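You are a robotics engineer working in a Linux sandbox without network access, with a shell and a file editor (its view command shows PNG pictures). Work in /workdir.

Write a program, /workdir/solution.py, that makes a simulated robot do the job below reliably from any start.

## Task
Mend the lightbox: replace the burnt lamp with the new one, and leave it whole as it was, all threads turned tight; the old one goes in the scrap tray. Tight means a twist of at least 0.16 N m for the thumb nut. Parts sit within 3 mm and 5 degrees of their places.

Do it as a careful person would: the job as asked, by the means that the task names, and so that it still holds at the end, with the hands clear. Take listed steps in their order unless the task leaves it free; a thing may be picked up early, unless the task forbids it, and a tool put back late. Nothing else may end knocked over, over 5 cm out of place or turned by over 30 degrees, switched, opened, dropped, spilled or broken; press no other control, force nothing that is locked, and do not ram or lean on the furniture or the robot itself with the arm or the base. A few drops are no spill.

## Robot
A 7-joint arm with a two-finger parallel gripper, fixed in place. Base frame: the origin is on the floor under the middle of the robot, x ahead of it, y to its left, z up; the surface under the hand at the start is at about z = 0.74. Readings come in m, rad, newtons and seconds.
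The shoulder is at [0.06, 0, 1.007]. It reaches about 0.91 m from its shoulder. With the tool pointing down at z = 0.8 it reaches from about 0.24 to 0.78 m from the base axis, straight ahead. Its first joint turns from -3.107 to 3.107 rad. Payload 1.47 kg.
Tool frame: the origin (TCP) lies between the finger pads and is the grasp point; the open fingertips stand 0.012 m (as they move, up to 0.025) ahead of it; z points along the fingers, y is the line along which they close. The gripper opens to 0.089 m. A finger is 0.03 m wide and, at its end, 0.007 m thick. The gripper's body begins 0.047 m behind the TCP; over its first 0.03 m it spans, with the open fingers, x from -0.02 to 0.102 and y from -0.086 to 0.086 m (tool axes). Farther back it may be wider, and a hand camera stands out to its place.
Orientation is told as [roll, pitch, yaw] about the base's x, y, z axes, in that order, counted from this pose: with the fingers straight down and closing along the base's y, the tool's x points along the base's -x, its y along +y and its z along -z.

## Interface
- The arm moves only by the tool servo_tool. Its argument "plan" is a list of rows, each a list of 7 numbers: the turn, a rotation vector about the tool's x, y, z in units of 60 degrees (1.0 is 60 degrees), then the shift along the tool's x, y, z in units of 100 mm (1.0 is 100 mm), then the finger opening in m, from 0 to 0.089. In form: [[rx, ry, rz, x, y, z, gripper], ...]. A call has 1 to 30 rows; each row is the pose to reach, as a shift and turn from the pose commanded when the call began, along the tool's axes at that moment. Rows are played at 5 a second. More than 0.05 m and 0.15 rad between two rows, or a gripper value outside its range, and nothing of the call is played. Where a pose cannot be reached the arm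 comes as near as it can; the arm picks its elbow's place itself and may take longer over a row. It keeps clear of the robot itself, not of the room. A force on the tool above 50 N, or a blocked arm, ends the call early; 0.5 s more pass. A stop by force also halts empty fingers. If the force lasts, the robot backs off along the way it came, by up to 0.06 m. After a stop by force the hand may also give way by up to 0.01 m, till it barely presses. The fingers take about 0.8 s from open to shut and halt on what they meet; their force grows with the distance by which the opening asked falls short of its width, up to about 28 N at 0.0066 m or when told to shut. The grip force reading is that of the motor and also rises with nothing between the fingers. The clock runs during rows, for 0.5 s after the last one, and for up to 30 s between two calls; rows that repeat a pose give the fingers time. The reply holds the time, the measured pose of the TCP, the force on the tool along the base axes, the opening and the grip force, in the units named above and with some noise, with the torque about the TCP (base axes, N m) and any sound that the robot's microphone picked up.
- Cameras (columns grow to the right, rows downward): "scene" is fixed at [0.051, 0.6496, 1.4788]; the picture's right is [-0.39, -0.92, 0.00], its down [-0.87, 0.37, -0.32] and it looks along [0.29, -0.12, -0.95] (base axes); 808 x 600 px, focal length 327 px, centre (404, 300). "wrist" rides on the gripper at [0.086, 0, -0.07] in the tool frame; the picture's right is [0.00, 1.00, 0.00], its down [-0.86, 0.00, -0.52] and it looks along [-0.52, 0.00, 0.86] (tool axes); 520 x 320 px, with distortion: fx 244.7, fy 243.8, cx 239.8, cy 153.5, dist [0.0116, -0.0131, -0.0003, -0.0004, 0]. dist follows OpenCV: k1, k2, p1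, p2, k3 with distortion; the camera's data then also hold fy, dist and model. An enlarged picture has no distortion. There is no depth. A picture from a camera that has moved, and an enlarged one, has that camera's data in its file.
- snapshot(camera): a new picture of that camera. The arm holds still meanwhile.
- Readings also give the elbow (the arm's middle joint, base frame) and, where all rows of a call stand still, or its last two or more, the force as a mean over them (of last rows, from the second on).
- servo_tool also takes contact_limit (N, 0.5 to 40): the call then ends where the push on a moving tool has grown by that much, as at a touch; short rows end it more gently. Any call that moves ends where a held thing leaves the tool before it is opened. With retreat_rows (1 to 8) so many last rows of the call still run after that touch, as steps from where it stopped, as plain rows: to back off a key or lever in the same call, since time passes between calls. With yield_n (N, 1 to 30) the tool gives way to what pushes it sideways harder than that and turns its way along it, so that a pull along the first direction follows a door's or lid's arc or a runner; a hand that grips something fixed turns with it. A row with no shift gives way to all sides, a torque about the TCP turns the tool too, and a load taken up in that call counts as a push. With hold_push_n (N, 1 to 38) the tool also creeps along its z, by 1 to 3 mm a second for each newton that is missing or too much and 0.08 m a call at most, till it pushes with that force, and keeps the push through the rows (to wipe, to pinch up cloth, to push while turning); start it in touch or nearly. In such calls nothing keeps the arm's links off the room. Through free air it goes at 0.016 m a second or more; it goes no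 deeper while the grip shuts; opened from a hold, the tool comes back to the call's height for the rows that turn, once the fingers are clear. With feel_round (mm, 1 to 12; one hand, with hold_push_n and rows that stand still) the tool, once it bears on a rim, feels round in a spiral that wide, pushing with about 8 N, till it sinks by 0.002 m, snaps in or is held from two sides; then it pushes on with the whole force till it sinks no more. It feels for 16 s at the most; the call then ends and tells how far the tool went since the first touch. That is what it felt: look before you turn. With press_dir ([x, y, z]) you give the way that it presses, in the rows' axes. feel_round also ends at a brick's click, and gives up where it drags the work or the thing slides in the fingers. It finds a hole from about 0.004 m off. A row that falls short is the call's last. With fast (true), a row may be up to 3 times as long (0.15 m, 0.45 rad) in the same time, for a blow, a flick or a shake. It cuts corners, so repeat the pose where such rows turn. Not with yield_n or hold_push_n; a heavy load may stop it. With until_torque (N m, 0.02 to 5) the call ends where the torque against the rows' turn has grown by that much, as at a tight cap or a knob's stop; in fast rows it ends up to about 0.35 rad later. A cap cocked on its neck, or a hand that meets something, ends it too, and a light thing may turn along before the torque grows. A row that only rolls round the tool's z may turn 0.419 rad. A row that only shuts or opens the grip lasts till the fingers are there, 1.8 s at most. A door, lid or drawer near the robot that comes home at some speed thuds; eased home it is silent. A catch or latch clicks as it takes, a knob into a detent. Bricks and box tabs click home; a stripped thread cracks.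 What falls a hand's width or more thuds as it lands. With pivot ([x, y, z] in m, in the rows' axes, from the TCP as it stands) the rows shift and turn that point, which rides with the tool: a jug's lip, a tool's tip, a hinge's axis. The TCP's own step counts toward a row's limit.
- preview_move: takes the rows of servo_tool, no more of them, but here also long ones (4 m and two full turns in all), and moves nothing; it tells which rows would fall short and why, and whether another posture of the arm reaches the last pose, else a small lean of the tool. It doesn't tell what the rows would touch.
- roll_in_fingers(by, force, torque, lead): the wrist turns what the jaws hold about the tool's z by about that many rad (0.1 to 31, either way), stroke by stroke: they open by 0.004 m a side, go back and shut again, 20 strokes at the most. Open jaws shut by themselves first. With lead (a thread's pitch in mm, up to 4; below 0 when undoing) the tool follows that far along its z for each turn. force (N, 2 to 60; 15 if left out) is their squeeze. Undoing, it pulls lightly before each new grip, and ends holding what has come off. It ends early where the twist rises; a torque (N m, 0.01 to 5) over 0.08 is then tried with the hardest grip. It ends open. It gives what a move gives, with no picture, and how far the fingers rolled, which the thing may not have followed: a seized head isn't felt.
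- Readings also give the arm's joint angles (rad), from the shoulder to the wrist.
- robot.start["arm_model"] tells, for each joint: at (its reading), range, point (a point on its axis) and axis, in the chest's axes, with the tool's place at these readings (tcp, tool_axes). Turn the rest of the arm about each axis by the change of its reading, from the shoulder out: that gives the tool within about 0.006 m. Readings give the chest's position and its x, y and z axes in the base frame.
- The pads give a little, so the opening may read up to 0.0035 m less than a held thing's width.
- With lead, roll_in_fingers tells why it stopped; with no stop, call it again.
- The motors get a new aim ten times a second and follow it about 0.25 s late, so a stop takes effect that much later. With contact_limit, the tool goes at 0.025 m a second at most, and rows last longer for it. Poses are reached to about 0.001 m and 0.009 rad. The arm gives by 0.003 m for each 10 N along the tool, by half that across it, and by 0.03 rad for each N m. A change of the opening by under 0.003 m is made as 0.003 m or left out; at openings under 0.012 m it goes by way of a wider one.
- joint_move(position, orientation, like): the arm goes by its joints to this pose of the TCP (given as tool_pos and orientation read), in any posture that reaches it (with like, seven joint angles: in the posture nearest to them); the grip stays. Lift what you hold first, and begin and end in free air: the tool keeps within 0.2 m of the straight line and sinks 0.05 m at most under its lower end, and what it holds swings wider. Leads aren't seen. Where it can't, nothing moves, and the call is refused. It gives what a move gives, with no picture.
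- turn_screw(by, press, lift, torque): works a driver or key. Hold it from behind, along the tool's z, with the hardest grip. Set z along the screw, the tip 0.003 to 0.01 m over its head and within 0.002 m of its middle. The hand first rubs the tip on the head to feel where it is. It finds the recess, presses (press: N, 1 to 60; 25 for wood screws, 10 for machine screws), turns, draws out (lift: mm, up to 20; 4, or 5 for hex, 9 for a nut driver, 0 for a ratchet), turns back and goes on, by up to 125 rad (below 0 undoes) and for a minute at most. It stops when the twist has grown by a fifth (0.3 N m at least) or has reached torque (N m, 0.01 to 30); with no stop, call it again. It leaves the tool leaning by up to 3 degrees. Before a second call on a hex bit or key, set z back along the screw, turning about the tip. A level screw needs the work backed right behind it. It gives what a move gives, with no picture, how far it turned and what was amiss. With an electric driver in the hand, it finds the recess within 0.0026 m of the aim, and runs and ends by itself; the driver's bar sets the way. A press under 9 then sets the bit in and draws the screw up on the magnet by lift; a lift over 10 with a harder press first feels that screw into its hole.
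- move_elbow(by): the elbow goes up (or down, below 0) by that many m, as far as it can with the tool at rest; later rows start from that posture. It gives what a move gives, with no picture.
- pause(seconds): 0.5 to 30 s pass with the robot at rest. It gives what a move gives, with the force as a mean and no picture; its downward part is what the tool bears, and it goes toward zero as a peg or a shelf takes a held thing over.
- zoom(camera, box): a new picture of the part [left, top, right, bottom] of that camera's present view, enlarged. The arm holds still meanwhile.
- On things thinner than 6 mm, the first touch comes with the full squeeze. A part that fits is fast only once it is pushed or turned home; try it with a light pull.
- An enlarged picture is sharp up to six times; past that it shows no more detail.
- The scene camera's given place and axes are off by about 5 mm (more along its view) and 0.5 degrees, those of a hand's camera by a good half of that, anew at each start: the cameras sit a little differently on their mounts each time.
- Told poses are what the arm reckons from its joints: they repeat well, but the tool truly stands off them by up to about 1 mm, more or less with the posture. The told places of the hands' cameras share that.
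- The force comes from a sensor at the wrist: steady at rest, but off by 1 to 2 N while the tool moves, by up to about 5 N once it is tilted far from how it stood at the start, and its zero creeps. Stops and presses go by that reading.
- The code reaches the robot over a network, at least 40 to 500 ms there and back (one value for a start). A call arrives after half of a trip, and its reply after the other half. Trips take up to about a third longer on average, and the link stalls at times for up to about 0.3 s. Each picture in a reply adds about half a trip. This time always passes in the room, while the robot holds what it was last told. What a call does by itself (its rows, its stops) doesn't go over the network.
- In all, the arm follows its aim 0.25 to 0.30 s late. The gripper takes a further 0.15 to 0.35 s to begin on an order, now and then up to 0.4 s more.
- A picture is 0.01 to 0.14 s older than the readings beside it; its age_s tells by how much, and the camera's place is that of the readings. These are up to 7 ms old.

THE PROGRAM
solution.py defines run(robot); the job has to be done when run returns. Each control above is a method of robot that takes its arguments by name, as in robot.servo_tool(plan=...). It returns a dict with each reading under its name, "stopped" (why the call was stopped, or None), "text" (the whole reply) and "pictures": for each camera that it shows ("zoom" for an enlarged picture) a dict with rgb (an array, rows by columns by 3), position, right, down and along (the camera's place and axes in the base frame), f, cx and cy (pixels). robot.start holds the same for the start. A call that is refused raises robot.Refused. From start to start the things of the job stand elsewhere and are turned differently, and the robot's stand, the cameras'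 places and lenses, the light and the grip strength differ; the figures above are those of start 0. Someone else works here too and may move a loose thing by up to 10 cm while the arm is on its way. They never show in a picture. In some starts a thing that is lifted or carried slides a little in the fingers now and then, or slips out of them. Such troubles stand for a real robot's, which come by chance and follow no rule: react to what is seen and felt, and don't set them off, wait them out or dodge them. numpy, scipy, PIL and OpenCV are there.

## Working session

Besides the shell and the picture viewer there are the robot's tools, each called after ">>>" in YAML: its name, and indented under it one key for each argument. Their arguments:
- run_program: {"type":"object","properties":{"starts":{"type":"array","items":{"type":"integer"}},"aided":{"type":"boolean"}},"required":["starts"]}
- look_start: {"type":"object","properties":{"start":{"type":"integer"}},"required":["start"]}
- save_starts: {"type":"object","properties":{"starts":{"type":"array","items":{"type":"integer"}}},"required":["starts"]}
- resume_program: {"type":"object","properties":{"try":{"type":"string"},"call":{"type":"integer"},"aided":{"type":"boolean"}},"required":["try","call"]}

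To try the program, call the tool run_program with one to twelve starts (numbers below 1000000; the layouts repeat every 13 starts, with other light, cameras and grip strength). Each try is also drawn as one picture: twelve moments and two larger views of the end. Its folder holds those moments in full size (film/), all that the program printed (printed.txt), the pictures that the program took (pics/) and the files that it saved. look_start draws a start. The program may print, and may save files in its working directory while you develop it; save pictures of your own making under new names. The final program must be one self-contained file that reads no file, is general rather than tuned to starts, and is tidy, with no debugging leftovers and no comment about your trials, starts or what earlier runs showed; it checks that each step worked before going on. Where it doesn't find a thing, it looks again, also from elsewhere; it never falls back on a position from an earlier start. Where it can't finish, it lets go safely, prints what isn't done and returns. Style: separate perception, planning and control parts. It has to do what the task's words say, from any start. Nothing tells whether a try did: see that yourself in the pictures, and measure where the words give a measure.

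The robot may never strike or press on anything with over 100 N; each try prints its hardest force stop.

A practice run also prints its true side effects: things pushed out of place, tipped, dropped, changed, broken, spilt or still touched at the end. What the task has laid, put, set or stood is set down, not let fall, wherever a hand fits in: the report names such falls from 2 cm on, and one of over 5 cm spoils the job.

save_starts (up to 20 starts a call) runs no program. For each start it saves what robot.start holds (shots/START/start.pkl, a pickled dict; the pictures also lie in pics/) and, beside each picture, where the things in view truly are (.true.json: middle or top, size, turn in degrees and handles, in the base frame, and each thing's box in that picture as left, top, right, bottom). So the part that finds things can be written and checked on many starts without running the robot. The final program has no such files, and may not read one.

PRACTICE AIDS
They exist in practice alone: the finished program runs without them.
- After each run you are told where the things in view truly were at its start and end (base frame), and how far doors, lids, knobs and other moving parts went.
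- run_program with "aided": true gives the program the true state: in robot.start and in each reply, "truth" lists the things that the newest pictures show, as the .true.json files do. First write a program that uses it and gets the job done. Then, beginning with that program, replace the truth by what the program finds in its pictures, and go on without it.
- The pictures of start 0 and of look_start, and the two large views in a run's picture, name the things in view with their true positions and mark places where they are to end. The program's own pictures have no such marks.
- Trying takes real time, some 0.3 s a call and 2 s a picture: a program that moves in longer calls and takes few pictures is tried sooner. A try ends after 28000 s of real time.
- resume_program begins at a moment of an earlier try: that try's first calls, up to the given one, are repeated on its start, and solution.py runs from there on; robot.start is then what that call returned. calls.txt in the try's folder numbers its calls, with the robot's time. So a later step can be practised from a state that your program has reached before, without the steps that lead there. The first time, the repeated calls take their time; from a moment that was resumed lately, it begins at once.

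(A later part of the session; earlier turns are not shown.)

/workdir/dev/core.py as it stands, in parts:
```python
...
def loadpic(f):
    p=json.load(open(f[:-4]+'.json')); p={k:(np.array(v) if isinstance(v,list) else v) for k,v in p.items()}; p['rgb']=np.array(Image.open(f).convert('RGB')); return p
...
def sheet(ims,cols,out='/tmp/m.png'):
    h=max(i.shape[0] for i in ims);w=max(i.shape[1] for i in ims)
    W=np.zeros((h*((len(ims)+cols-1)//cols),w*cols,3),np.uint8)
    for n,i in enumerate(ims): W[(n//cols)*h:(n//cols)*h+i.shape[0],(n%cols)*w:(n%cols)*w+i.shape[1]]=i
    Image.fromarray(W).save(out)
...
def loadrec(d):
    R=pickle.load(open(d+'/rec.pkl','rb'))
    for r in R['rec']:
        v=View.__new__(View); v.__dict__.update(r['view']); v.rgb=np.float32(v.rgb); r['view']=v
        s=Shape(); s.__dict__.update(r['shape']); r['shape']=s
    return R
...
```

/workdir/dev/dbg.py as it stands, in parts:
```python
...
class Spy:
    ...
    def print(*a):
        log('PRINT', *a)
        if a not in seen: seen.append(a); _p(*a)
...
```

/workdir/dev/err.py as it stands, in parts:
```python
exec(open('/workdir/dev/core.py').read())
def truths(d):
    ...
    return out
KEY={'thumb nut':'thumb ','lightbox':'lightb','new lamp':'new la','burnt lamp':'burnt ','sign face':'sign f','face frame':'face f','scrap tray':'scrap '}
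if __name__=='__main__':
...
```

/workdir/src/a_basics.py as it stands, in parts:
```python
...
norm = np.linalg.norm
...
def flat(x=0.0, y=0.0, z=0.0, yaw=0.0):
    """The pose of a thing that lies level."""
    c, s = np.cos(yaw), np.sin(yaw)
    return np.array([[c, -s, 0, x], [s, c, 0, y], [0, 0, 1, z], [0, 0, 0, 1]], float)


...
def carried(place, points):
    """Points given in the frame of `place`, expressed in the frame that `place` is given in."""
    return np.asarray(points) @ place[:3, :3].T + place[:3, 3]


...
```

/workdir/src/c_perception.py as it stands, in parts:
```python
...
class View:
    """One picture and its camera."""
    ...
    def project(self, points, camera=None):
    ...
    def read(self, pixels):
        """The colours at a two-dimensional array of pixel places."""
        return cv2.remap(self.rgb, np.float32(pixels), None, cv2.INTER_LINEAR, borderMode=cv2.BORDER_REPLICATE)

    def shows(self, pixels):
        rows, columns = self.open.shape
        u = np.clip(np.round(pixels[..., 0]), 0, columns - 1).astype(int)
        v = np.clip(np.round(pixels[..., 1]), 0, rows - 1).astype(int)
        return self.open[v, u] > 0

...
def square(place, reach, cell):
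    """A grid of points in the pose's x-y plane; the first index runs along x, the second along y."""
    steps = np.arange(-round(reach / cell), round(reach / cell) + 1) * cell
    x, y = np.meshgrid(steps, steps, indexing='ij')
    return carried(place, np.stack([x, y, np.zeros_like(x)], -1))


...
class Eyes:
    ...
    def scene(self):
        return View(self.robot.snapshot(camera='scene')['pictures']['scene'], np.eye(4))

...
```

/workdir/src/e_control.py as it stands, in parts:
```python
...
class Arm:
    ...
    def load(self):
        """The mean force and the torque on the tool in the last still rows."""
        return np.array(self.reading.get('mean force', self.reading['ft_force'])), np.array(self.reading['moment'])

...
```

```bash
cd /workdir; cat > dev/dist.py <<'E'
import sys,re,numpy as np
for d in sys.argv[1:]:
    n=0; last={}; out=[]; touched=set()
    for l in open(d+'/log.txt'):
        m=re.match(r'#(\d+)',l)
        if m:n=int(m[1])
        if l.startswith('> reach_down'): 
            k=l.split("'")[1][:6]; last.pop(k,None); touched={k}
        if l.startswith('> let_go') or l.startswith('> screw_on'): touched=set()
        if l.startswith('    T '):
            for x in l[6:].split(';'):
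                x=x.strip(); k=x[:6]
                if not x or k in touched or k=='thumb ': continue
                v=np.array([float(a) for a in x[6:].split()])
                if k in last and (np.linalg.norm(v[:2]-last[k][1][:2])>0.012 or abs((v[3]-last[k][1][3]+180)%360-180)>4): out.append('%s #%d-%d %.0fmm %.0fdeg'%(k,last[k][0],n,1e3*np.linalg.norm(v[:2]-last[k][1][:2]),(v[3]-last[k][1][3]+180)%360-180))
                last[k]=(n,v)
    print(d[-7:],'; '.join(o for o in out if o[:6] in('lightb','scrap ')), '||', '; '.join(o for o in out if o[:6] not in('lightb','scrap ')))
E
python dev/dist.py runs/018_start{0,1,2,3,4,5,6,7,8,9,10,11} | cut -c1-330
```

```text
_start0 lightb #355-361 14mm -1deg || sign f #24-32 39mm 0deg; face f #24-32 39mm 0deg; sign f #349-355 12mm 0deg; face f #349-355 12mm 0deg; new la #355-361 14mm -1deg; sign f #355-361 14mm -1deg; face f #355-361 13mm -1deg
_start1  || 
_start2  || sign f #28-36 67mm -27deg; face f #28-36 67mm -27deg; new la #335-343 67mm 27deg; sign f #335-343 66mm 27deg; face f #335-343 67mm 27deg
_start3  || 
_start4  || sign f #23-31 58mm -36deg; face f #23-31 58mm -36deg
_start5  || sign f #24-32 36mm 40deg; face f #24-32 36mm 40deg
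_start6 lightb #240-287 4mm -8deg || new la #240-287 4mm -8deg; sign f #240-287 4mm -8deg; face f #240-287 4mm -8deg
_start7  || sign f #34-44 62mm 0deg; face f #34-44 62mm 0deg
_start8  || sign f #25-33 41mm -4deg; face f #25-33 41mm -4deg; new la #394-402 47mm 4deg; sign f #394-402 47mm 4deg; face f #394-402 47mm 4deg
_start9  || sign f #23-31 121mm 0deg; face f #23-31 121mm 0deg; new la #324-332 121mm -1deg; sign f #324-332 121mm -1deg; face f #324-332 121mm 0deg
start10 lightb #232-238 12mm -1deg; lightb #238-244 21mm -5deg || new la #232-238 12mm -1deg; sign f #232-238 13mm -1deg; face f #232-238 13mm -1deg; new la #238-244 21mm -5deg; sign f #238-244 21mm -5deg; face f #238-244 21mm -5deg
start11  || 
```

```bash
cd /workdir; grep -E "find_far" runs/018_start10/log.txt | cut -c1-120; grep -o "scrap  [^;]*" runs/018_start10/log.txt | uniq -c; python dev/lg.py 018_10 222 245 v | cut -c1-150; echo; python dev/lg.py 018_0 291 300 v | cut -c1-150;
```

```text
   = find_far lightbox  0.86 (0.6482 -0.0678 0.7429 y151.51 t0.12) 40.3s 
   = find_far lightbox  0.93 (0.6458 -0.0846 0.7404 y150.86 t0.04) 15.0s 
   = find_far scrap tray  0.91 (0.6092 0.2094 0.7336 y37.11 t0.08) 11.5s 
   = find_far new lamp  0.89 (0.7212 0.0777 0.7402 y78.70 t0.02) 7.5s 
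     12 scrap  0.607 0.207 0.752 127 0
     25 scrap  0.607 0.208 0.752 127 0
222 s5  [.6642,-.0979,.8242] F[-0.41,0.36,-0.7] M[-.08,-.1,.01] 0.056 
222  settled [-0.1 .4 -0.4 -0.1 -0. 1.6]
222 > slide_on [(.6645 -0.0975 .7978 y-28.59 t0.00)]
223 s6 t:2.5 [.6648,-.0976,.815] F[-0.1,0.6,-0.4] M[-.07,-.06,.02] 0.056 
224 s3  [.6646,-.0976,.8159] F[-0.07,0.49,-0.6] M[-.05,-.08,.03] 0.056 
225 s5 t:5.0 [.6647,-.0974,.8002] F[-0.1,0.4,-0.7] M[-.05,-.06,.04] 0.056 
226 s5 t:3.0 [.6646,-.0978,.7986] F[0.3,0.6,0.1] M[-.09,-.1,.04] 0.056 ["stopped in row 5
226 > let_go [(.6400 -0.0839 .7742 y151.35 t0.00)]
227 s2  [.6647,-.0978,.7986] F[-0.15,0.18,0.06] M[-.01,-.01,.0] 0.0632 
228 s4  [.6644,-.0976,.8165] F[-0.49,0.23,0.02] M[-.02,-.09,.0] 0.0632 
228 > check_seat [face frame]
228 > locate [lightbox]
229 s10  [.7101,-.122,.8653] F[-0.32,0.29,0.12] M[-.05,-.06,.01] 0.0888 
230 T face f .641 -0.084 .779 -29 0
230  = find_near lightbox .012 .85 (.6401 -0.0836 .7402 y151.42 t0.04)
230  = check .85 [ 1.1 . -1.3 3.5 -8.2 1.1]
230 > install [thumb nut]
230 > fetch [thumb nut]
230 > locate [thumb nut]
231 s11  [.6142,-.1666,.8649] F[-0.24,0.25,-0.27] M[-.04,.03,.0] 0.0888 
232  = find_near thumb nut .012 .88 (.6730 -0.1834 .7401 y-8.38 t0.00)
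232 > reach_down [thumb nut, (.6730 -0.1834 .7677 y-16.65 t0.00)]
233 s12  [.6806,-.1779,.8062] F[0.45,6.99,19.82] M[.7,.03,.0] 0.044 
234 s8 t:3.0 [.6806,-.1782,.8066] F[-1.1,0.4,1.6] M[.0,-.03,.02] 0.042 ["stopped in row 3
235 s20 t:5.0 [.6803,-.1783,.8066] F[-0.8,0.3,1.1] M[.0,-.03,.01] 0.042 ["stopped in row 3
236 s3  [.6805,-.1791,.8065] F[-0.1,4.77,19.09] M[.56,-.03,.05] 0.0436 
236 !! reach_down the fingers met something beside the thumb nut
236 !! fetch the fingers met something beside the thumb nut
236 !! install the fingers met something beside the thumb nut
236 > install [thumb nut]
236 > fetch [thumb nut]
236 > locate [thumb nut]
237 s12  [.6167,-.1653,.8648] F[-0.24,0.36,0.02] M[-.03,-.03,.01] 0.0888 
238 T lightb .643 -0.096 .768 -30 0; new la .642 -0.096 .754 -30 0; sign f .643 -0.097 .765 -30 0; face f .643 -0.097 .779 -30 0
238  = find_near thumb nut .012 .79 (.6727 -0.1833 .7401 y-8.36 t0.00)
238 > reach_down [thumb nut, (.6727 -0.1833 .7677 y-16.65 t0.00)]
239 s12  [.6771,-.1786,.7967] F[0.32,4.79,8.53] M[.27,-.02,-.03] 0.0428 
240 s8 t:3.0 [.6773,-.1781,.797] F[-0.2,1.5,0.6] M[.02,.0,.0] 0.042 ["stopped in row 2
241 s16 t:5.0 [.6777,-.1784,.797] F[0.2,1.4,0.8] M[.0,-.03,-.01] 0.042 ["stopped in row 3
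242 s3  [.6756,-.1812,.797] F[1.92,3.37,7.65] M[.19,.0,-.07] 0.0424 
242 !! reach_down the fingers met something beside the thumb nut
242 !! fetch the fingers met something beside the thumb nut
242 !! install the fingers met something beside the thumb nut
242 > install [thumb nut]
242 > fetch [thumb nut]
242 > locate [thumb nut]
243 s12  [.6146,-.1659,.865] F[-0.15,0.4,-0.11] M[-.03,-.03,.0] 0.0888 
244 T lightb .637 -0.116 .768 -35 0; new la .637 -0.116 .754 -35 0; sign f .637 -0.117 .765 -35 0; face f .638 -0.117 .779 -35 0; thumb  .671 -0.188 .
244  = find_near thumb nut .012 .82 (.6700 -0.1872 .7401 y-8.64 t0.00)
244 > reach_down [thumb nut, (.6700 -0.1872 .7677 y-17.06 t0.00)]
245 s12  [.6732,-.1824,.7965] F[1.06,5.84,8.59] M[.32,-.05,-.05] 0.0432 

291 s16 t:4.0 [.6111,.3599,.7667] F[0.0,-0.2,0.7] M[.0,.02,.01] 0.0252 ["stopped in row 14
291 > let_go [(.6123 .3605 .7408 y71.95 t0.00)]
292 s2  [.6111,.3599,.7667] F[0.15,-0.03,0.33] M[.01,.05,.02] 0.0332 
293 s5  [.6109,.3598,.7883] F[0.23,-0.06,0.19] M[.02,.03,.0] 0.0332 
293 > fetch [thumb nut]
293 > locate [thumb nut]
294 s11  [.5614,.3271,.8656] F[0.2,-0.11,0.16] M[.0,.03,.01] 0.0887 
295 T thumb  .612 .362 .747 38 0
295  = find_near thumb nut .012 .88 (.6121 .3618 .7407 y71.88 t0.00)
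295 > reach_down [thumb nut, (.6121 .3618 .7683 y33.23 t0.00)]
296 s12  [.6119,.3612,.7909] F[0.15,-0.05,0.11] M[.01,.0,.01] 0.042 
297 s8 t:3.0 [.6122,.3617,.7684] F[0.2,-0.1,0.2] M[.01,.02,.02] 0.042 
298 s2  [.6121,.3616,.7683] F[0.26,-0.01,0.22] M[.02,.02,.02] 0.026 
298 > lift [thumb nut, (.0000 .0000 .0275 y-38.66 t0.00)]
299 s4  [.6122,.3616,.7811] F[0.23,0.1,0.11] M[.0,.04,.0] 0.026 
299 > insert [thumb nut]
299 > locate [lightbox, ]
300 s19  [.3196,.4997,.8406] F[0.18,0.07,0.1] M[.02,.02,.02] 0.026 
```

```bash
cd /workdir; cat > dev/maps.py <<'E'
exec(open('/workdir/dev/core.py').read())
ims=[]
for d in sys.argv[1:]:
    R=pickle.load(open(d+'/rec.pkl','rb')); bare=np.float32(R['table']['bare']); tall=np.float32(R['table']['tall'])
    im=np.zeros((*bare.shape,3),np.uint8); im[bare>0]=(150,150,150); im[tall<=0]=(255,255,255); im[(bare<=0)&(tall>0)]=(60,30,30)
    k=1.5; im=cv2.resize(im,None,fx=k,fy=k,interpolation=cv2.INTER_NEAREST)
    def px(p): return np.int32(np.round((np.asarray(p)[...,1::-1]+1.2)/0.005*k))
    for r in (0.33,0.66): cv2.circle(im,tuple(px([0.06,0,0]).tolist()),int(r/0.005*k),(0,200,200),1)
    sizes={'lightbox':(.284,.064),'scrap tray':(.2,.09),'new lamp':(.15,.018),'thumb nut':(.026,.026),'sign face':(.24,.052),'face frame':(.244,.056),'burnt lamp':(.15,.018)}
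    def rect(name,x,y,yaw,c):
        a,b=np.array(sizes[name])/2; cv2.polylines(im,[px(carried(flat(x,y,0,np.radians(yaw)),[(a,b,0),(-a,b,0),(-a,-b,0),(a,-b,0)]))],True,c,1)
    cur=None
    for l in open(d+'/log.txt'):
        m=re.match(r'\s+= find_far (\w+(?: \w+)?)\s+(\S+) \((\S+) (\S+) \S+ y(\S+)',l)
        if m and float(m[2])>.7: rect(m[1],float(m[3]),float(m[4]),float(m[5]),(0,0,255) if 'tray' in m[1] else (255,0,0))
        if l.startswith('> lift'): cur=l.split("'")[1]
        m=re.match(r"> set_down \['\((\S+) (\S+) \S+ y(\S+)",l)
        if m: rect(cur,float(m[1]),float(m[2]),float(m[3]),(0,255,0))
    im=np.ascontiguousarray(im[int(195*k):int(450*k),int(150*k):int(440*k)][::-1,::-1]); cv2.putText(im,d[-7:],(3,12),0,.45,(255,255,0)); ims.append(im)
sheet(ims,4)
E
python dev/maps.py runs/018_start{0,1,2,3,4,5,6,7,8,9,10,11}
```

```text
(no output)
```

View /tmp/m.png

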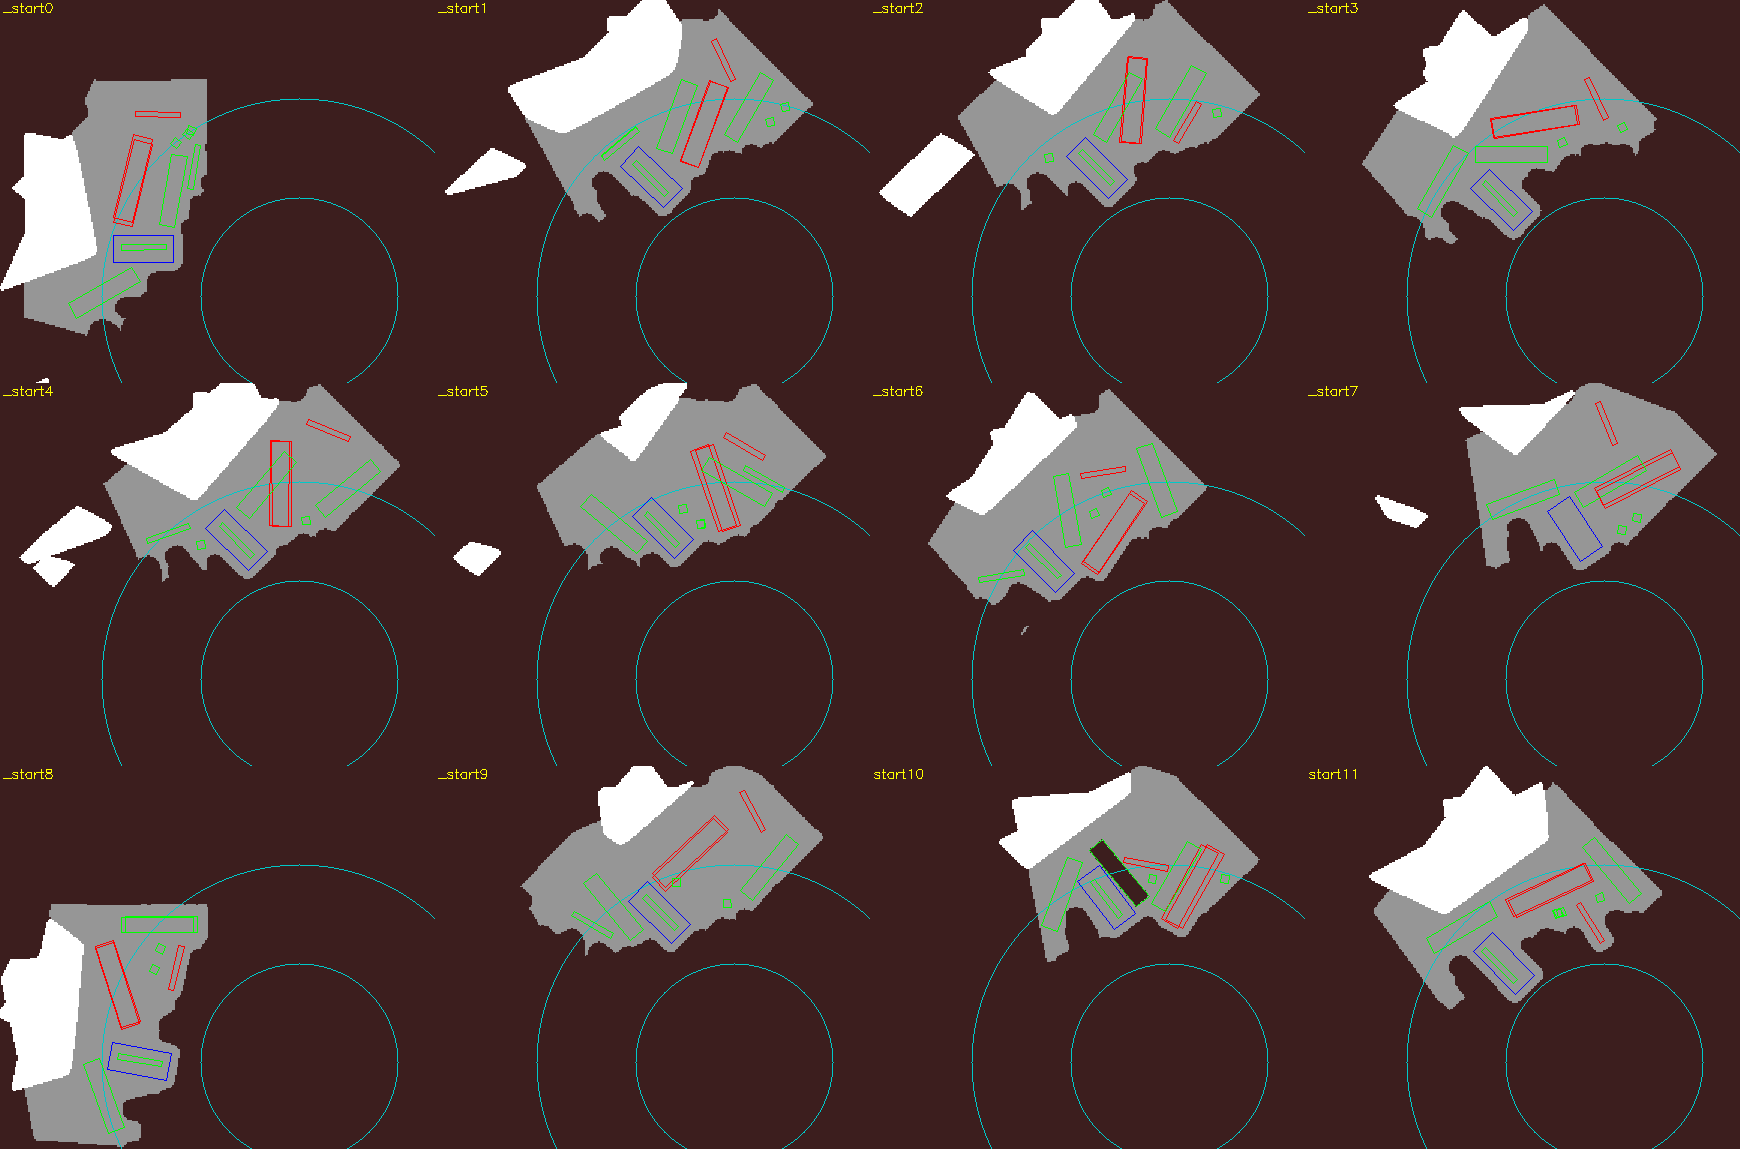

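```bash
cd /workdir; cat > dev/top.py <<'E'
exec(open('/workdir/dev/core.py').read())
ims=[]
for d in sys.argv[1:]:
    R=pickle.load(open(d+'/rec.pkl','rb')); bare=np.float32(R['table']['bare'])
    f=sorted(glob.glob(d+'/pics/*scene.png'))[0]
    v=View(loadpic(f),np.eye(4)); pts=square(flat(z=0.74),1.2,0.005/1.5); px=v.project(pts)
    im=np.uint8(v.read(px)*v.shows(px)[...,None]); b=cv2.resize(np.uint8(bare>0),im.shape[:2],interpolation=cv2.INTER_NEAREST)
    cv2.drawContours(im,cv2.findContours(b,cv2.RETR_LIST,cv2.CHAIN_APPROX_NONE)[0],-1,(0,255,0),1); k=1.5
    for r in (0.33,0.66): cv2.circle(im,(360,378),int(r/0.005*k),(0,200,200),1)
    ims.append(np.ascontiguousarray(im[int(195*k):int(450*k),int(150*k):int(440*k)][::-1,::-1]))
sheet(ims,3)
E
python dev/top.py runs/018_start{0,3,5,7,8,10}
```

```text
(no output)
```

View /tmp/m.png

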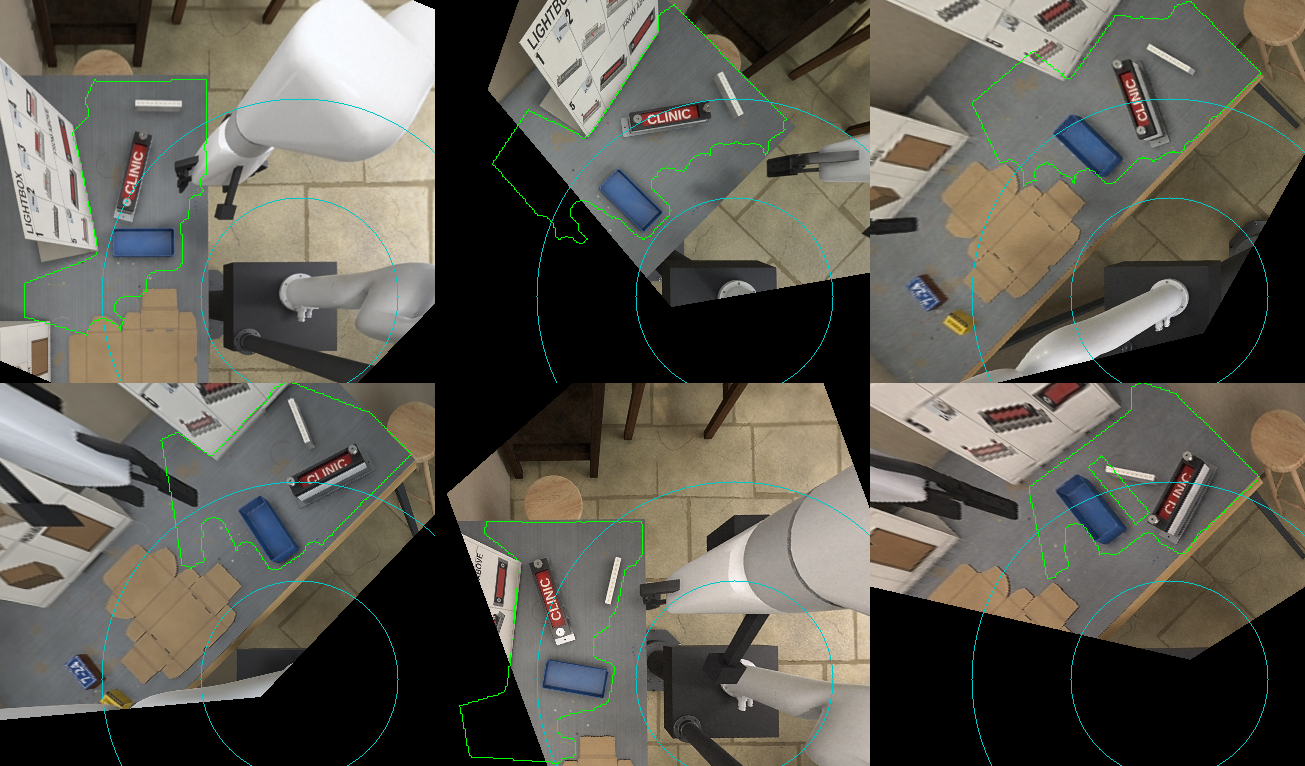

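```bash
cd /workdir; grep -E "^#(28[0-6]) " runs/018_start6/log.txt | cut -c1-330; for s in 0 1 2 3 4 5 6 7 8 9 10 11; do echo -n "$s: "; grep -E "g 0.05(2|1)" runs/018_start$s/log.txt | sed -n '3p' | sed 's/.* g //' | cut -c1-14 | tr '\n' ' '; grep -E "roll_ .*'by': 3.0" runs/018_start$s/log.txt | sed -E "s/.* M (\[[^]]*\]).*fingers rolled: ([-0-9.]+)', 'strokes: ([0-9]+)', 'stopped: (.{22}).*/\2 \4;/" | cut -c1-40| tr '\n' ' '; grep -E "until_torque.*stopped" runs/018_start$s/log.txt | sed -E "s/.* M \[[^,]*, [^,]*, ([^]]*)\].*/Mz \1/" | tr '\n' ' '; echo; done; grep -h "truly" runs/018_start6/*.txt | head -3 | cut -c1-200
```

```text
#280 servo 9 {'until_torque': 0.35} t 775.8 [0.4658, 0.2385, 0.8096] [-0.009, -0.004, 2.374] F [-1.1, -0.7, -0.2] M [-0.08, -0.01, -0.08] g 0.0255 27.5 q3,7 0.068 1.309 ['stopped in row 9: the torque grew by the amount asked; the commanded pose is now the measured one']
#281 servo 2  t 777.3 [0.466, 0.24, 0.8098] [-0.009, -0.004, 2.374] F [-0.47, -0.21, -0.13] M [-0.06, -0.09, 0.01] g 0.0372 0.1 q3,7 0.068 1.312 
#282 servo 24  t 783.0 [0.4659, 0.242, 0.8098] [0.005, 0.002, -1.407] F [0.51, -0.01, -0.15] M [0.0, -0.06, 0.02] g 0.0375 0.7 q3,7 0.407 -1.072 
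#283 roll_ 0 {'by': 3.0, 'force': 40, 'torque': 0.24, 'lead': 1.0} t 797.1 [0.4671, 0.2408, 0.8096] [0.002, -0.002, -1.831] F [-0.15, 0.22, -0.4] M [-0.05, -0.03, 0.01] g 0.0393 0.0 q3,7 0.344 -0.668 ['fingers rolled: 0.349', 'strokes: 2', 'stopped: the twist at the wrist rose to the torque asked for']
#284 servo 2  t 798.3 [0.4671, 0.2408, 0.8096] [0.002, -0.002, -1.831] F [-0.28, 0.29, -0.39] M [-0.03, -0.04, 0.01] g 0.036 0.1 q3,7 0.344 -0.668 
#285 servo 4  t 799.9 [0.4672, 0.2409, 0.8293] [0.002, -0.002, -1.831] F [-0.58, 0.01, -0.1] M [-0.01, -0.07, 0.01] g 0.036 0.0 q3,7 0.354 -0.688 
#286 servo 21  t 805.8 [0.6034, 0.1478, 0.8661] [0.0, 0.0, 2.554] F [-0.54, 0.54, 0.13] M [-0.11, -0.09, 0.01] g 0.0888 0.1 q3,7 0.01 0.857 
0: 0.052 27.3 q3, 0.017 the twist at the wrist; Mz -0.03 
1: 0.052 27.7 q3, 0.017 the twist at the wrist; 0.367 the twist at the wrist; Mz -0.1 Mz -0.06 
2: 0.0519 27.9 q3 0.017 the twist at the wrist; 0.367 the twist at the wrist; Mz -0.14 Mz -0.05 
3: 0.0519 27.6 q3 0.017 the twist at the wrist; 0.0 the jaws are shut, and; 0.0 the jaws are shut, and; 0.0 the jaws are shut, and; 0.0 the jaws are shut, and; 0.0 the jaws are shut, and; Mz 0.01 
4: 0.0519 27.4 q3 0.262 the twist at the wrist; #319 roll_ 0 {'by': 3.0, 'force': 40, 't 0.0 the jaws are shut, and; 0.0 the grip shut on nothi; 0.0 the jaws are shut, and; 0.0 the jaws are shut, and; Mz -0.08 Mz 0.01 
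5: 0.052 27.1 q3, 0.0 the jaws are shut, and; 0.0 the jaws are shut, and; 0.0 the jaws are shut, and; 0.0 the jaws are shut, and; 0.0 the jaws are shut, and; Mz 0.0 
6: 0.0519 27.6 q3 0.349 the twist at the wrist; 0.017 the twist at the wrist; Mz -0.08 Mz -0.05 
7: 0.0522 27.9 q3 
8: 0.0522 27.4 q3 0.017 the twist at the wrist; 0.367 the twist at the wrist; Mz -0.1 Mz 0.1 
9: 0.0522 27.7 q3 0.017 the twist at the wrist; 0.017 the twist at the wrist; Mz -0.07 Mz -0.07 
10: 0.052 27.9 q3, 
11: 0.052 27.4 q3, 0.175 the twist at the wrist; 0.017 the twist at the wrist; Mz -0.05 Mz -0.09 
```

```bash
cd /workdir; python dev/lg.py 018_11 121 128 v | cut -c1-150; echo; python dev/lg.py 018_8 134 141 v | cut -c1-150; echo; python dev/lg.py 018_6 133 140 v | cut -c1-150; echo;  python dev/lg.py 018_9 197 201 v | cut -c1-150; echo "max forces in plain moves:"; for s in 0 1 2 3 4 5 6 7 8 9 10 11; do python - <<E
import re,ast
o=[];step=''
for l in open('runs/018_start$s/log.txt'):
    if l.startswith('> '): step=l.split()[1]
    m=re.match(r'#(\d+) servo \d+  t .* F (\[.*?\])',l)
    if m:
        f=ast.literal_eval(m[2])
        if max(map(abs,f))>2.7 and step not in('unscrew','screw_on') : o.append('%s %s %s'%(m[1],step[:7],[round(x) for x in f]))
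print($s,'; '.join(o)[:300])
E
done
```

```text
121 s2  [.6513,.1601,.7976] F[0.58,0.41,0.51] M[.03,.16,.03] 0.0559 
121 > lift [face frame, (-0.0280 .0000 .0235 y180.00 t0.00)]
122 s7  [.6519,.1596,.8275] F[0.08,0.5,-0.22] M[-.1,.01,-.01] 0.0559 
122 > park []
122 > set_down [(.5099 .4747 .7408 y-60.00 t0.00)]
123 s30  [.5568,.3665,.8348] F[0.0,0.7,-0.1] M[-.1,.0,-.01] 0.0559 
124 s16  [.4965,.4995,.778] F[0.58,0.72,-0.27] M[-.11,.08,.0] 0.0559 
125 T face f .510 .475 .754 120 4
125  = fast .53 [ .5 .5 . -0. . 1.5]
125  = slid .66 [-0.6 .1 -7.2 -0. 67.5 -2.7]
126 s16 t:4.0 [.496,.4996,.7672] F[0.7,0.4,1.6] M[-.27,-.08,.03] 0.0559 ["stopped in row 11
126 > let_go [(.5099 .4747 .7408 y-60.00 t0.00)]
127 s2  [.496,.4995,.7673] F[0.51,0.43,0.74] M[-.09,.09,-.01] 0.0632 
128 s4  [.4961,.4997,.7855] F[0.33,0.24,0.5] M[-.07,.08,-.01] 0.0632 
128 > remove [sign face]
128 > locate [lightbox]

134 s6 t:3.0 [.336,.569,.7985] F[-0.2,0.7,1.1] M[-.08,-.04,.0] 0.0721 
135 s2  [.3359,.569,.7991] F[-0.28,0.62,1.21] M[-.03,-.13,.0] 0.056 
135 > lift [face frame, (-0.0280 .0000 .0235 y0.00 t0.00)]
136 s7  [.3362,.5696,.8286] F[-0.3,0.22,0.2] M[-.03,-.08,-.01] 0.056 
136 > park []
136 > set_down [(-0.0516 .6523 .7409 y20.00 t0.00)]
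137 s21  [-.0244,.6634,.7815] F[-0.42,0.33,-0.26] M[-.02,-.13,-.01] 0.056 
138 T face f -0.051 .654 .757 20 3
138  = fast .64 [-0.6 .6 -0.3 -0. . -4.4]
138  = slid .83 [ .1 -0.3 -7. -0.2 -57.1 3.7]
139 s3  [-.0235,.6648,.7843] F[-0.57,0.1,0.09] M[.0,-.11,-.01] 0.056 
140 s16 t:4.0 [-.0233,.6645,.7683] F[-0.2,0.3,0.6] M[.04,-.12,.01] 0.056 ["stopped in row 13
140 > let_go [(-0.0516 .6523 .7409 y20.00 t0.00)]
141 s2  [-.0233,.6645,.7683] F[-0.17,0.1,0.69] M[.03,-.05,-.01] 0.0633 

133 s9 t:3.0 [.5769,.1651,.7835] F[-0.2,-0.1,-0.2] M[.0,-.02,.0] 0.0681 
134 s2  [.577,.1651,.7839] F[-0.22,0.05,0.13] M[-.1,-.19,.0] 0.0519 
134 > lift [sign face, (-0.0280 .0000 .0260 y180.00 t0.00)]
135 s10  [.5771,.1652,.8314] F[-0.09,-0.04,-1.08] M[-.02,-.03,.0] 0.0519 
135 > park []
135 > set_down [(.6237 .3405 .7410 y-170.00 t0.00)]
136 s15  [.651,.3454,.7818] F[-0.1,0.14,-1.19] M[.02,-.06,.01] 0.0519 
137 T sign f .623 .340 .758 10 3; burnt  .554 .181 .754 -34 0
137  = fast .68 [ .6 .1 . -0.1 . -1.4]
137  = slid .92 [-0.8 .4 -6.7 -0.1 58.8 .6]
138 s3  [.6522,.3458,.785] F[-0.21,0.04,-0.8] M[.01,-.04,.01] 0.0519 
139 s16 t:4.0 [.6523,.3459,.7716] F[0.1,0.5,0.4] M[-.08,-.11,.0] 0.0519 ["stopped in row 13
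139 > let_go [(.6237 .3405 .7410 y-170.00 t0.00)]
140 s2  [.6517,.3459,.7716] F[0.08,0.47,0.2] M[-.1,.06,.01] 0.0585 

197 s9 t:3.0 [.7319,-.1343,.7656] F[-0.3,-0.2,0.2] M[.03,-.03,.01] 0.0684 
198 s2  [.7318,-.1341,.7665] F[-0.3,-0.25,0.72] M[.01,-.09,.02] 0.0522 
198 > lift [sign face, (-0.0280 .0000 .0260 y180.00 t0.00)]
199 s4  [.7319,-.1342,.7784] F[-0.24,-0.36,-0.85] M[.02,-.03,.01] 0.0522 
199 > insert [sign face]
199 > locate [lightbox, ]
200 s17  [.7589,.0675,.8408] F[-0.21,-0.24,-0.96] M[.0,-.03,.01] 0.0522 
201 T sign f .754 .096 .816 -81 5
201  = fast .62 [ 1.4 -0.1 .2 -0. . -4.7]
201  = slid .92 [-0.4 .5 -7.6 -0.1 76.5 -2. ]
201  = find_near lightbox .012 .8 (.6689 .0539 .7409 y133.48 t0.03)
max forces in plain moves:
0 40 reach_d [3, -1, 0]; 42 reach_d [-3, 0, 0]; 48 reach_d [3, -1, 0]; 64 reach_d [1, 1, -4]; 105 reach_d [3, 0, 0]; 111 reach_d [1, 0, -3]; 179 reach_d [0, 1, 3]; 344 reach_d [-5, 3, 19]; 347 reach_d [-4, 4, 18]; 350 reach_d [-6, 4, 19]; 353 reach_d [-3, 5, 18]; 356 reach_d [-5, 4, 20]; 359 reach_d [
1 56 reach_d [1, 0, -5]; 103 reach_d [1, 0, -4]
2 68 reach_d [1, 0, -5]; 115 reach_d [3, -1, -1]
3 58 reach_d [0, 1, -3]; 105 reach_d [0, 0, -4]
4 39 reach_d [3, -1, 0]; 63 reach_d [1, 0, -3]; 110 reach_d [2, 0, -4]
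5 40 reach_d [1, 3, 0]; 64 reach_d [1, 1, -3]; 101 reach_d [-2, 0, 3]; 109 reach_d [-1, 0, 3]; 110 reach_d [-1, 0, 3]; 177 reach_d [-1, 1, 3]; 344 reach_d [0, 0, 4]; 345 reach_d [0, 0, 4]
6 36 reach_d [1, -3, 0]; 58 reach_d [1, 0, -5]
7 63 reach_d [-3, -1, 2]; 65 reach_d [-1, 0, 3]
8 43 reach_d [-1, -1, 4]; 65 reach_d [1, 1, -3]; 69 reach_d [0, 0, 3]; 95 reach_d [0, -1, 4]; 117 reach_d [0, 1, -4]
9 63 reach_d [1, 0, -4]; 110 reach_d [1, 0, -4]
10 60 reach_d [1, -1, -5]; 107 reach_d [0, 0, -4]; 127 set_dow [0, 0, 3]; 187 reach_d [-1, 0, 3]; 233 reach_d [0, 7, 20]; 236 reach_d [0, 5, 19]; 239 reach_d [0, 5, 9]; 242 reach_d [2, 3, 8]; 245 reach_d [1, 6, 9]; 248 reach_d [-2, 5, 9]; 251 reach_d [1, 6, 9]; 254 reach_d [2, 4, 8]; 257 reach_d [0, 5,
11 52 reach_d [0, 3, 0]; 56 reach_d [-1, 2, -4]; 103 reach_d [1, 1, -4]
```

```bash
cd /workdir; python - <<'E'
import re,numpy as np
for s in (1,8,11):
    n=0;out=[];rot=None
    for l in open('runs/018_start%d/log.txt'%s):
        m=re.match(r'#(\d+) \w+ .*?t [\d.]+ \[.*?\] \[\S+ \S+ (\S+)\]',l)
        if m:
            n=int(m[1]); yaw=float(m[2])
            if 'commanded pose' in l: out.append('L' if "row's line" in l else 'M')
            elif 'roll_' in l or 'move_' in l: out.append('R')
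        if 'aimerr' in l:
            v=np.array([float(x) for x in re.findall(r'-?\d+\.?\d*',l)]); c,sn=np.cos(yaw+np.pi),np.sin(yaw+np.pi)
            out.append('(%.1f %.1f)'%(c*v[0]+sn*v[1],sn*v[0]-c*v[1]))
    print(s,''.join(out))
E
```

```text
1 LR(-0.6 -0.1)(-0.1 -0.3)(0.5 -0.2)R(-0.6 0.6)(-0.6 -0.1)R(0.3 0.2)L(-1.0 0.1)R(0.2 0.4)L(-0.9 0.5)(-0.7 0.1)L(-0.8 -0.1)(-0.5 -0.1)L(-1.5 -0.5)(-1.9 -1.1)(-2.0 -0.5)(-2.1 -0.6)(-2.0 -0.6)L(-1.3 -1.9)(-1.0 -1.7)(-0.3 -1.4)L(-1.1 -0.9)(-1.7 -1.3)L(-1.2 -0.4)LLLLL(-0.1 -0.2)LLLL(-0.7 0.6)L(-0.6 -0.2)(-0.7 -1.0)L(-1.6 -0.5)(-2.1 -0.5)(-1.3 0.2)L(-1.5 0.7)LLL(-0.7 0.1)(-1.6 -0.1)(-1.0 0.4)L(-0.2 0.1)(0.2 -0.9)(-0.4 -0.6)LMR(-0.2 -0.2)(-0.2 1.0)(-0.0 0.2)L(-0.4 -0.3)LMR(0.2 -0.1)(-0.1 0.1)
8 RL(-0.9 0.1)(-0.6 0.2)(-1.6 0.1)(-1.4 -1.2)(-0.9 -0.1)(-0.8 -0.1)R(-0.4 -0.5)L(0.4 -1.3)R(-0.3 -0.7)L(0.8 -0.1)(1.3 1.7)L(0.9 1.4)(1.1 1.8)L(-0.2 -1.2)(-0.6 -3.7)(-0.4 -2.6)L(0.9 -0.3)(0.5 0.0)L(0.4 -0.9)(0.2 -0.6)(1.0 -0.2)L(0.6 -0.5)LLLLL(-0.1 -1.2)LLLL(-0.3 1.1)L(-0.9 -0.9)(-0.7 -1.1)L(0.6 -0.9)LLL(-0.6 -1.2)(-0.8 -0.7)(-0.7 -1.0)L(-0.0 0.0)L(0.2 -1.0)(-0.6 -0.2)(-0.3 -0.4)L(-0.5 -0.4)LLLMR(0.7 0.2)(0.1 -0.1)(0.4 0.0)LMR(-0.4 0.5)(-0.2 0.5)(-0.3 0.6)
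11 L(1.3 -0.8)(0.9 -0.7)(0.9 -1.0)R(0.7 -0.4)(0.7 -0.5)R(0.1 -0.3)L(0.2 0.1)R(0.4 -0.6)L(0.5 0.4)(1.2 -0.1)L(1.5 -1.5)(0.9 -0.3)L(-0.5 -1.3)(-1.3 -1.7)(-1.1 -1.5)(-1.1 -1.6)L(-0.3 -0.6)(0.2 -1.0)L(0.3 0.5)(0.1 -0.2)(0.6 0.3)L(-0.3 -0.5)(-0.3 -1.2)(0.0 -0.5)L(0.3 -0.5)LLLLL(0.1 -0.1)LLLL(0.9 -0.0)(0.4 -0.7)(-0.1 -0.8)L(-0.4 -0.2)LLLLL(0.2 -0.1)LLLL(1.0 0.0)L(-0.2 -0.6)(0.8 -0.6)L(0.1 -0.3)LLL(-0.3 -1.0)LLLL(-0.6 -0.6)L(0.2 -0.4)(0.5 0.2)L(-0.6 -0.3)LLMR(1.5 0.1)(1.2 -0.1)(0.4 -0.4)LMR(0.4 -0.0)(-0.4 0.1)
```

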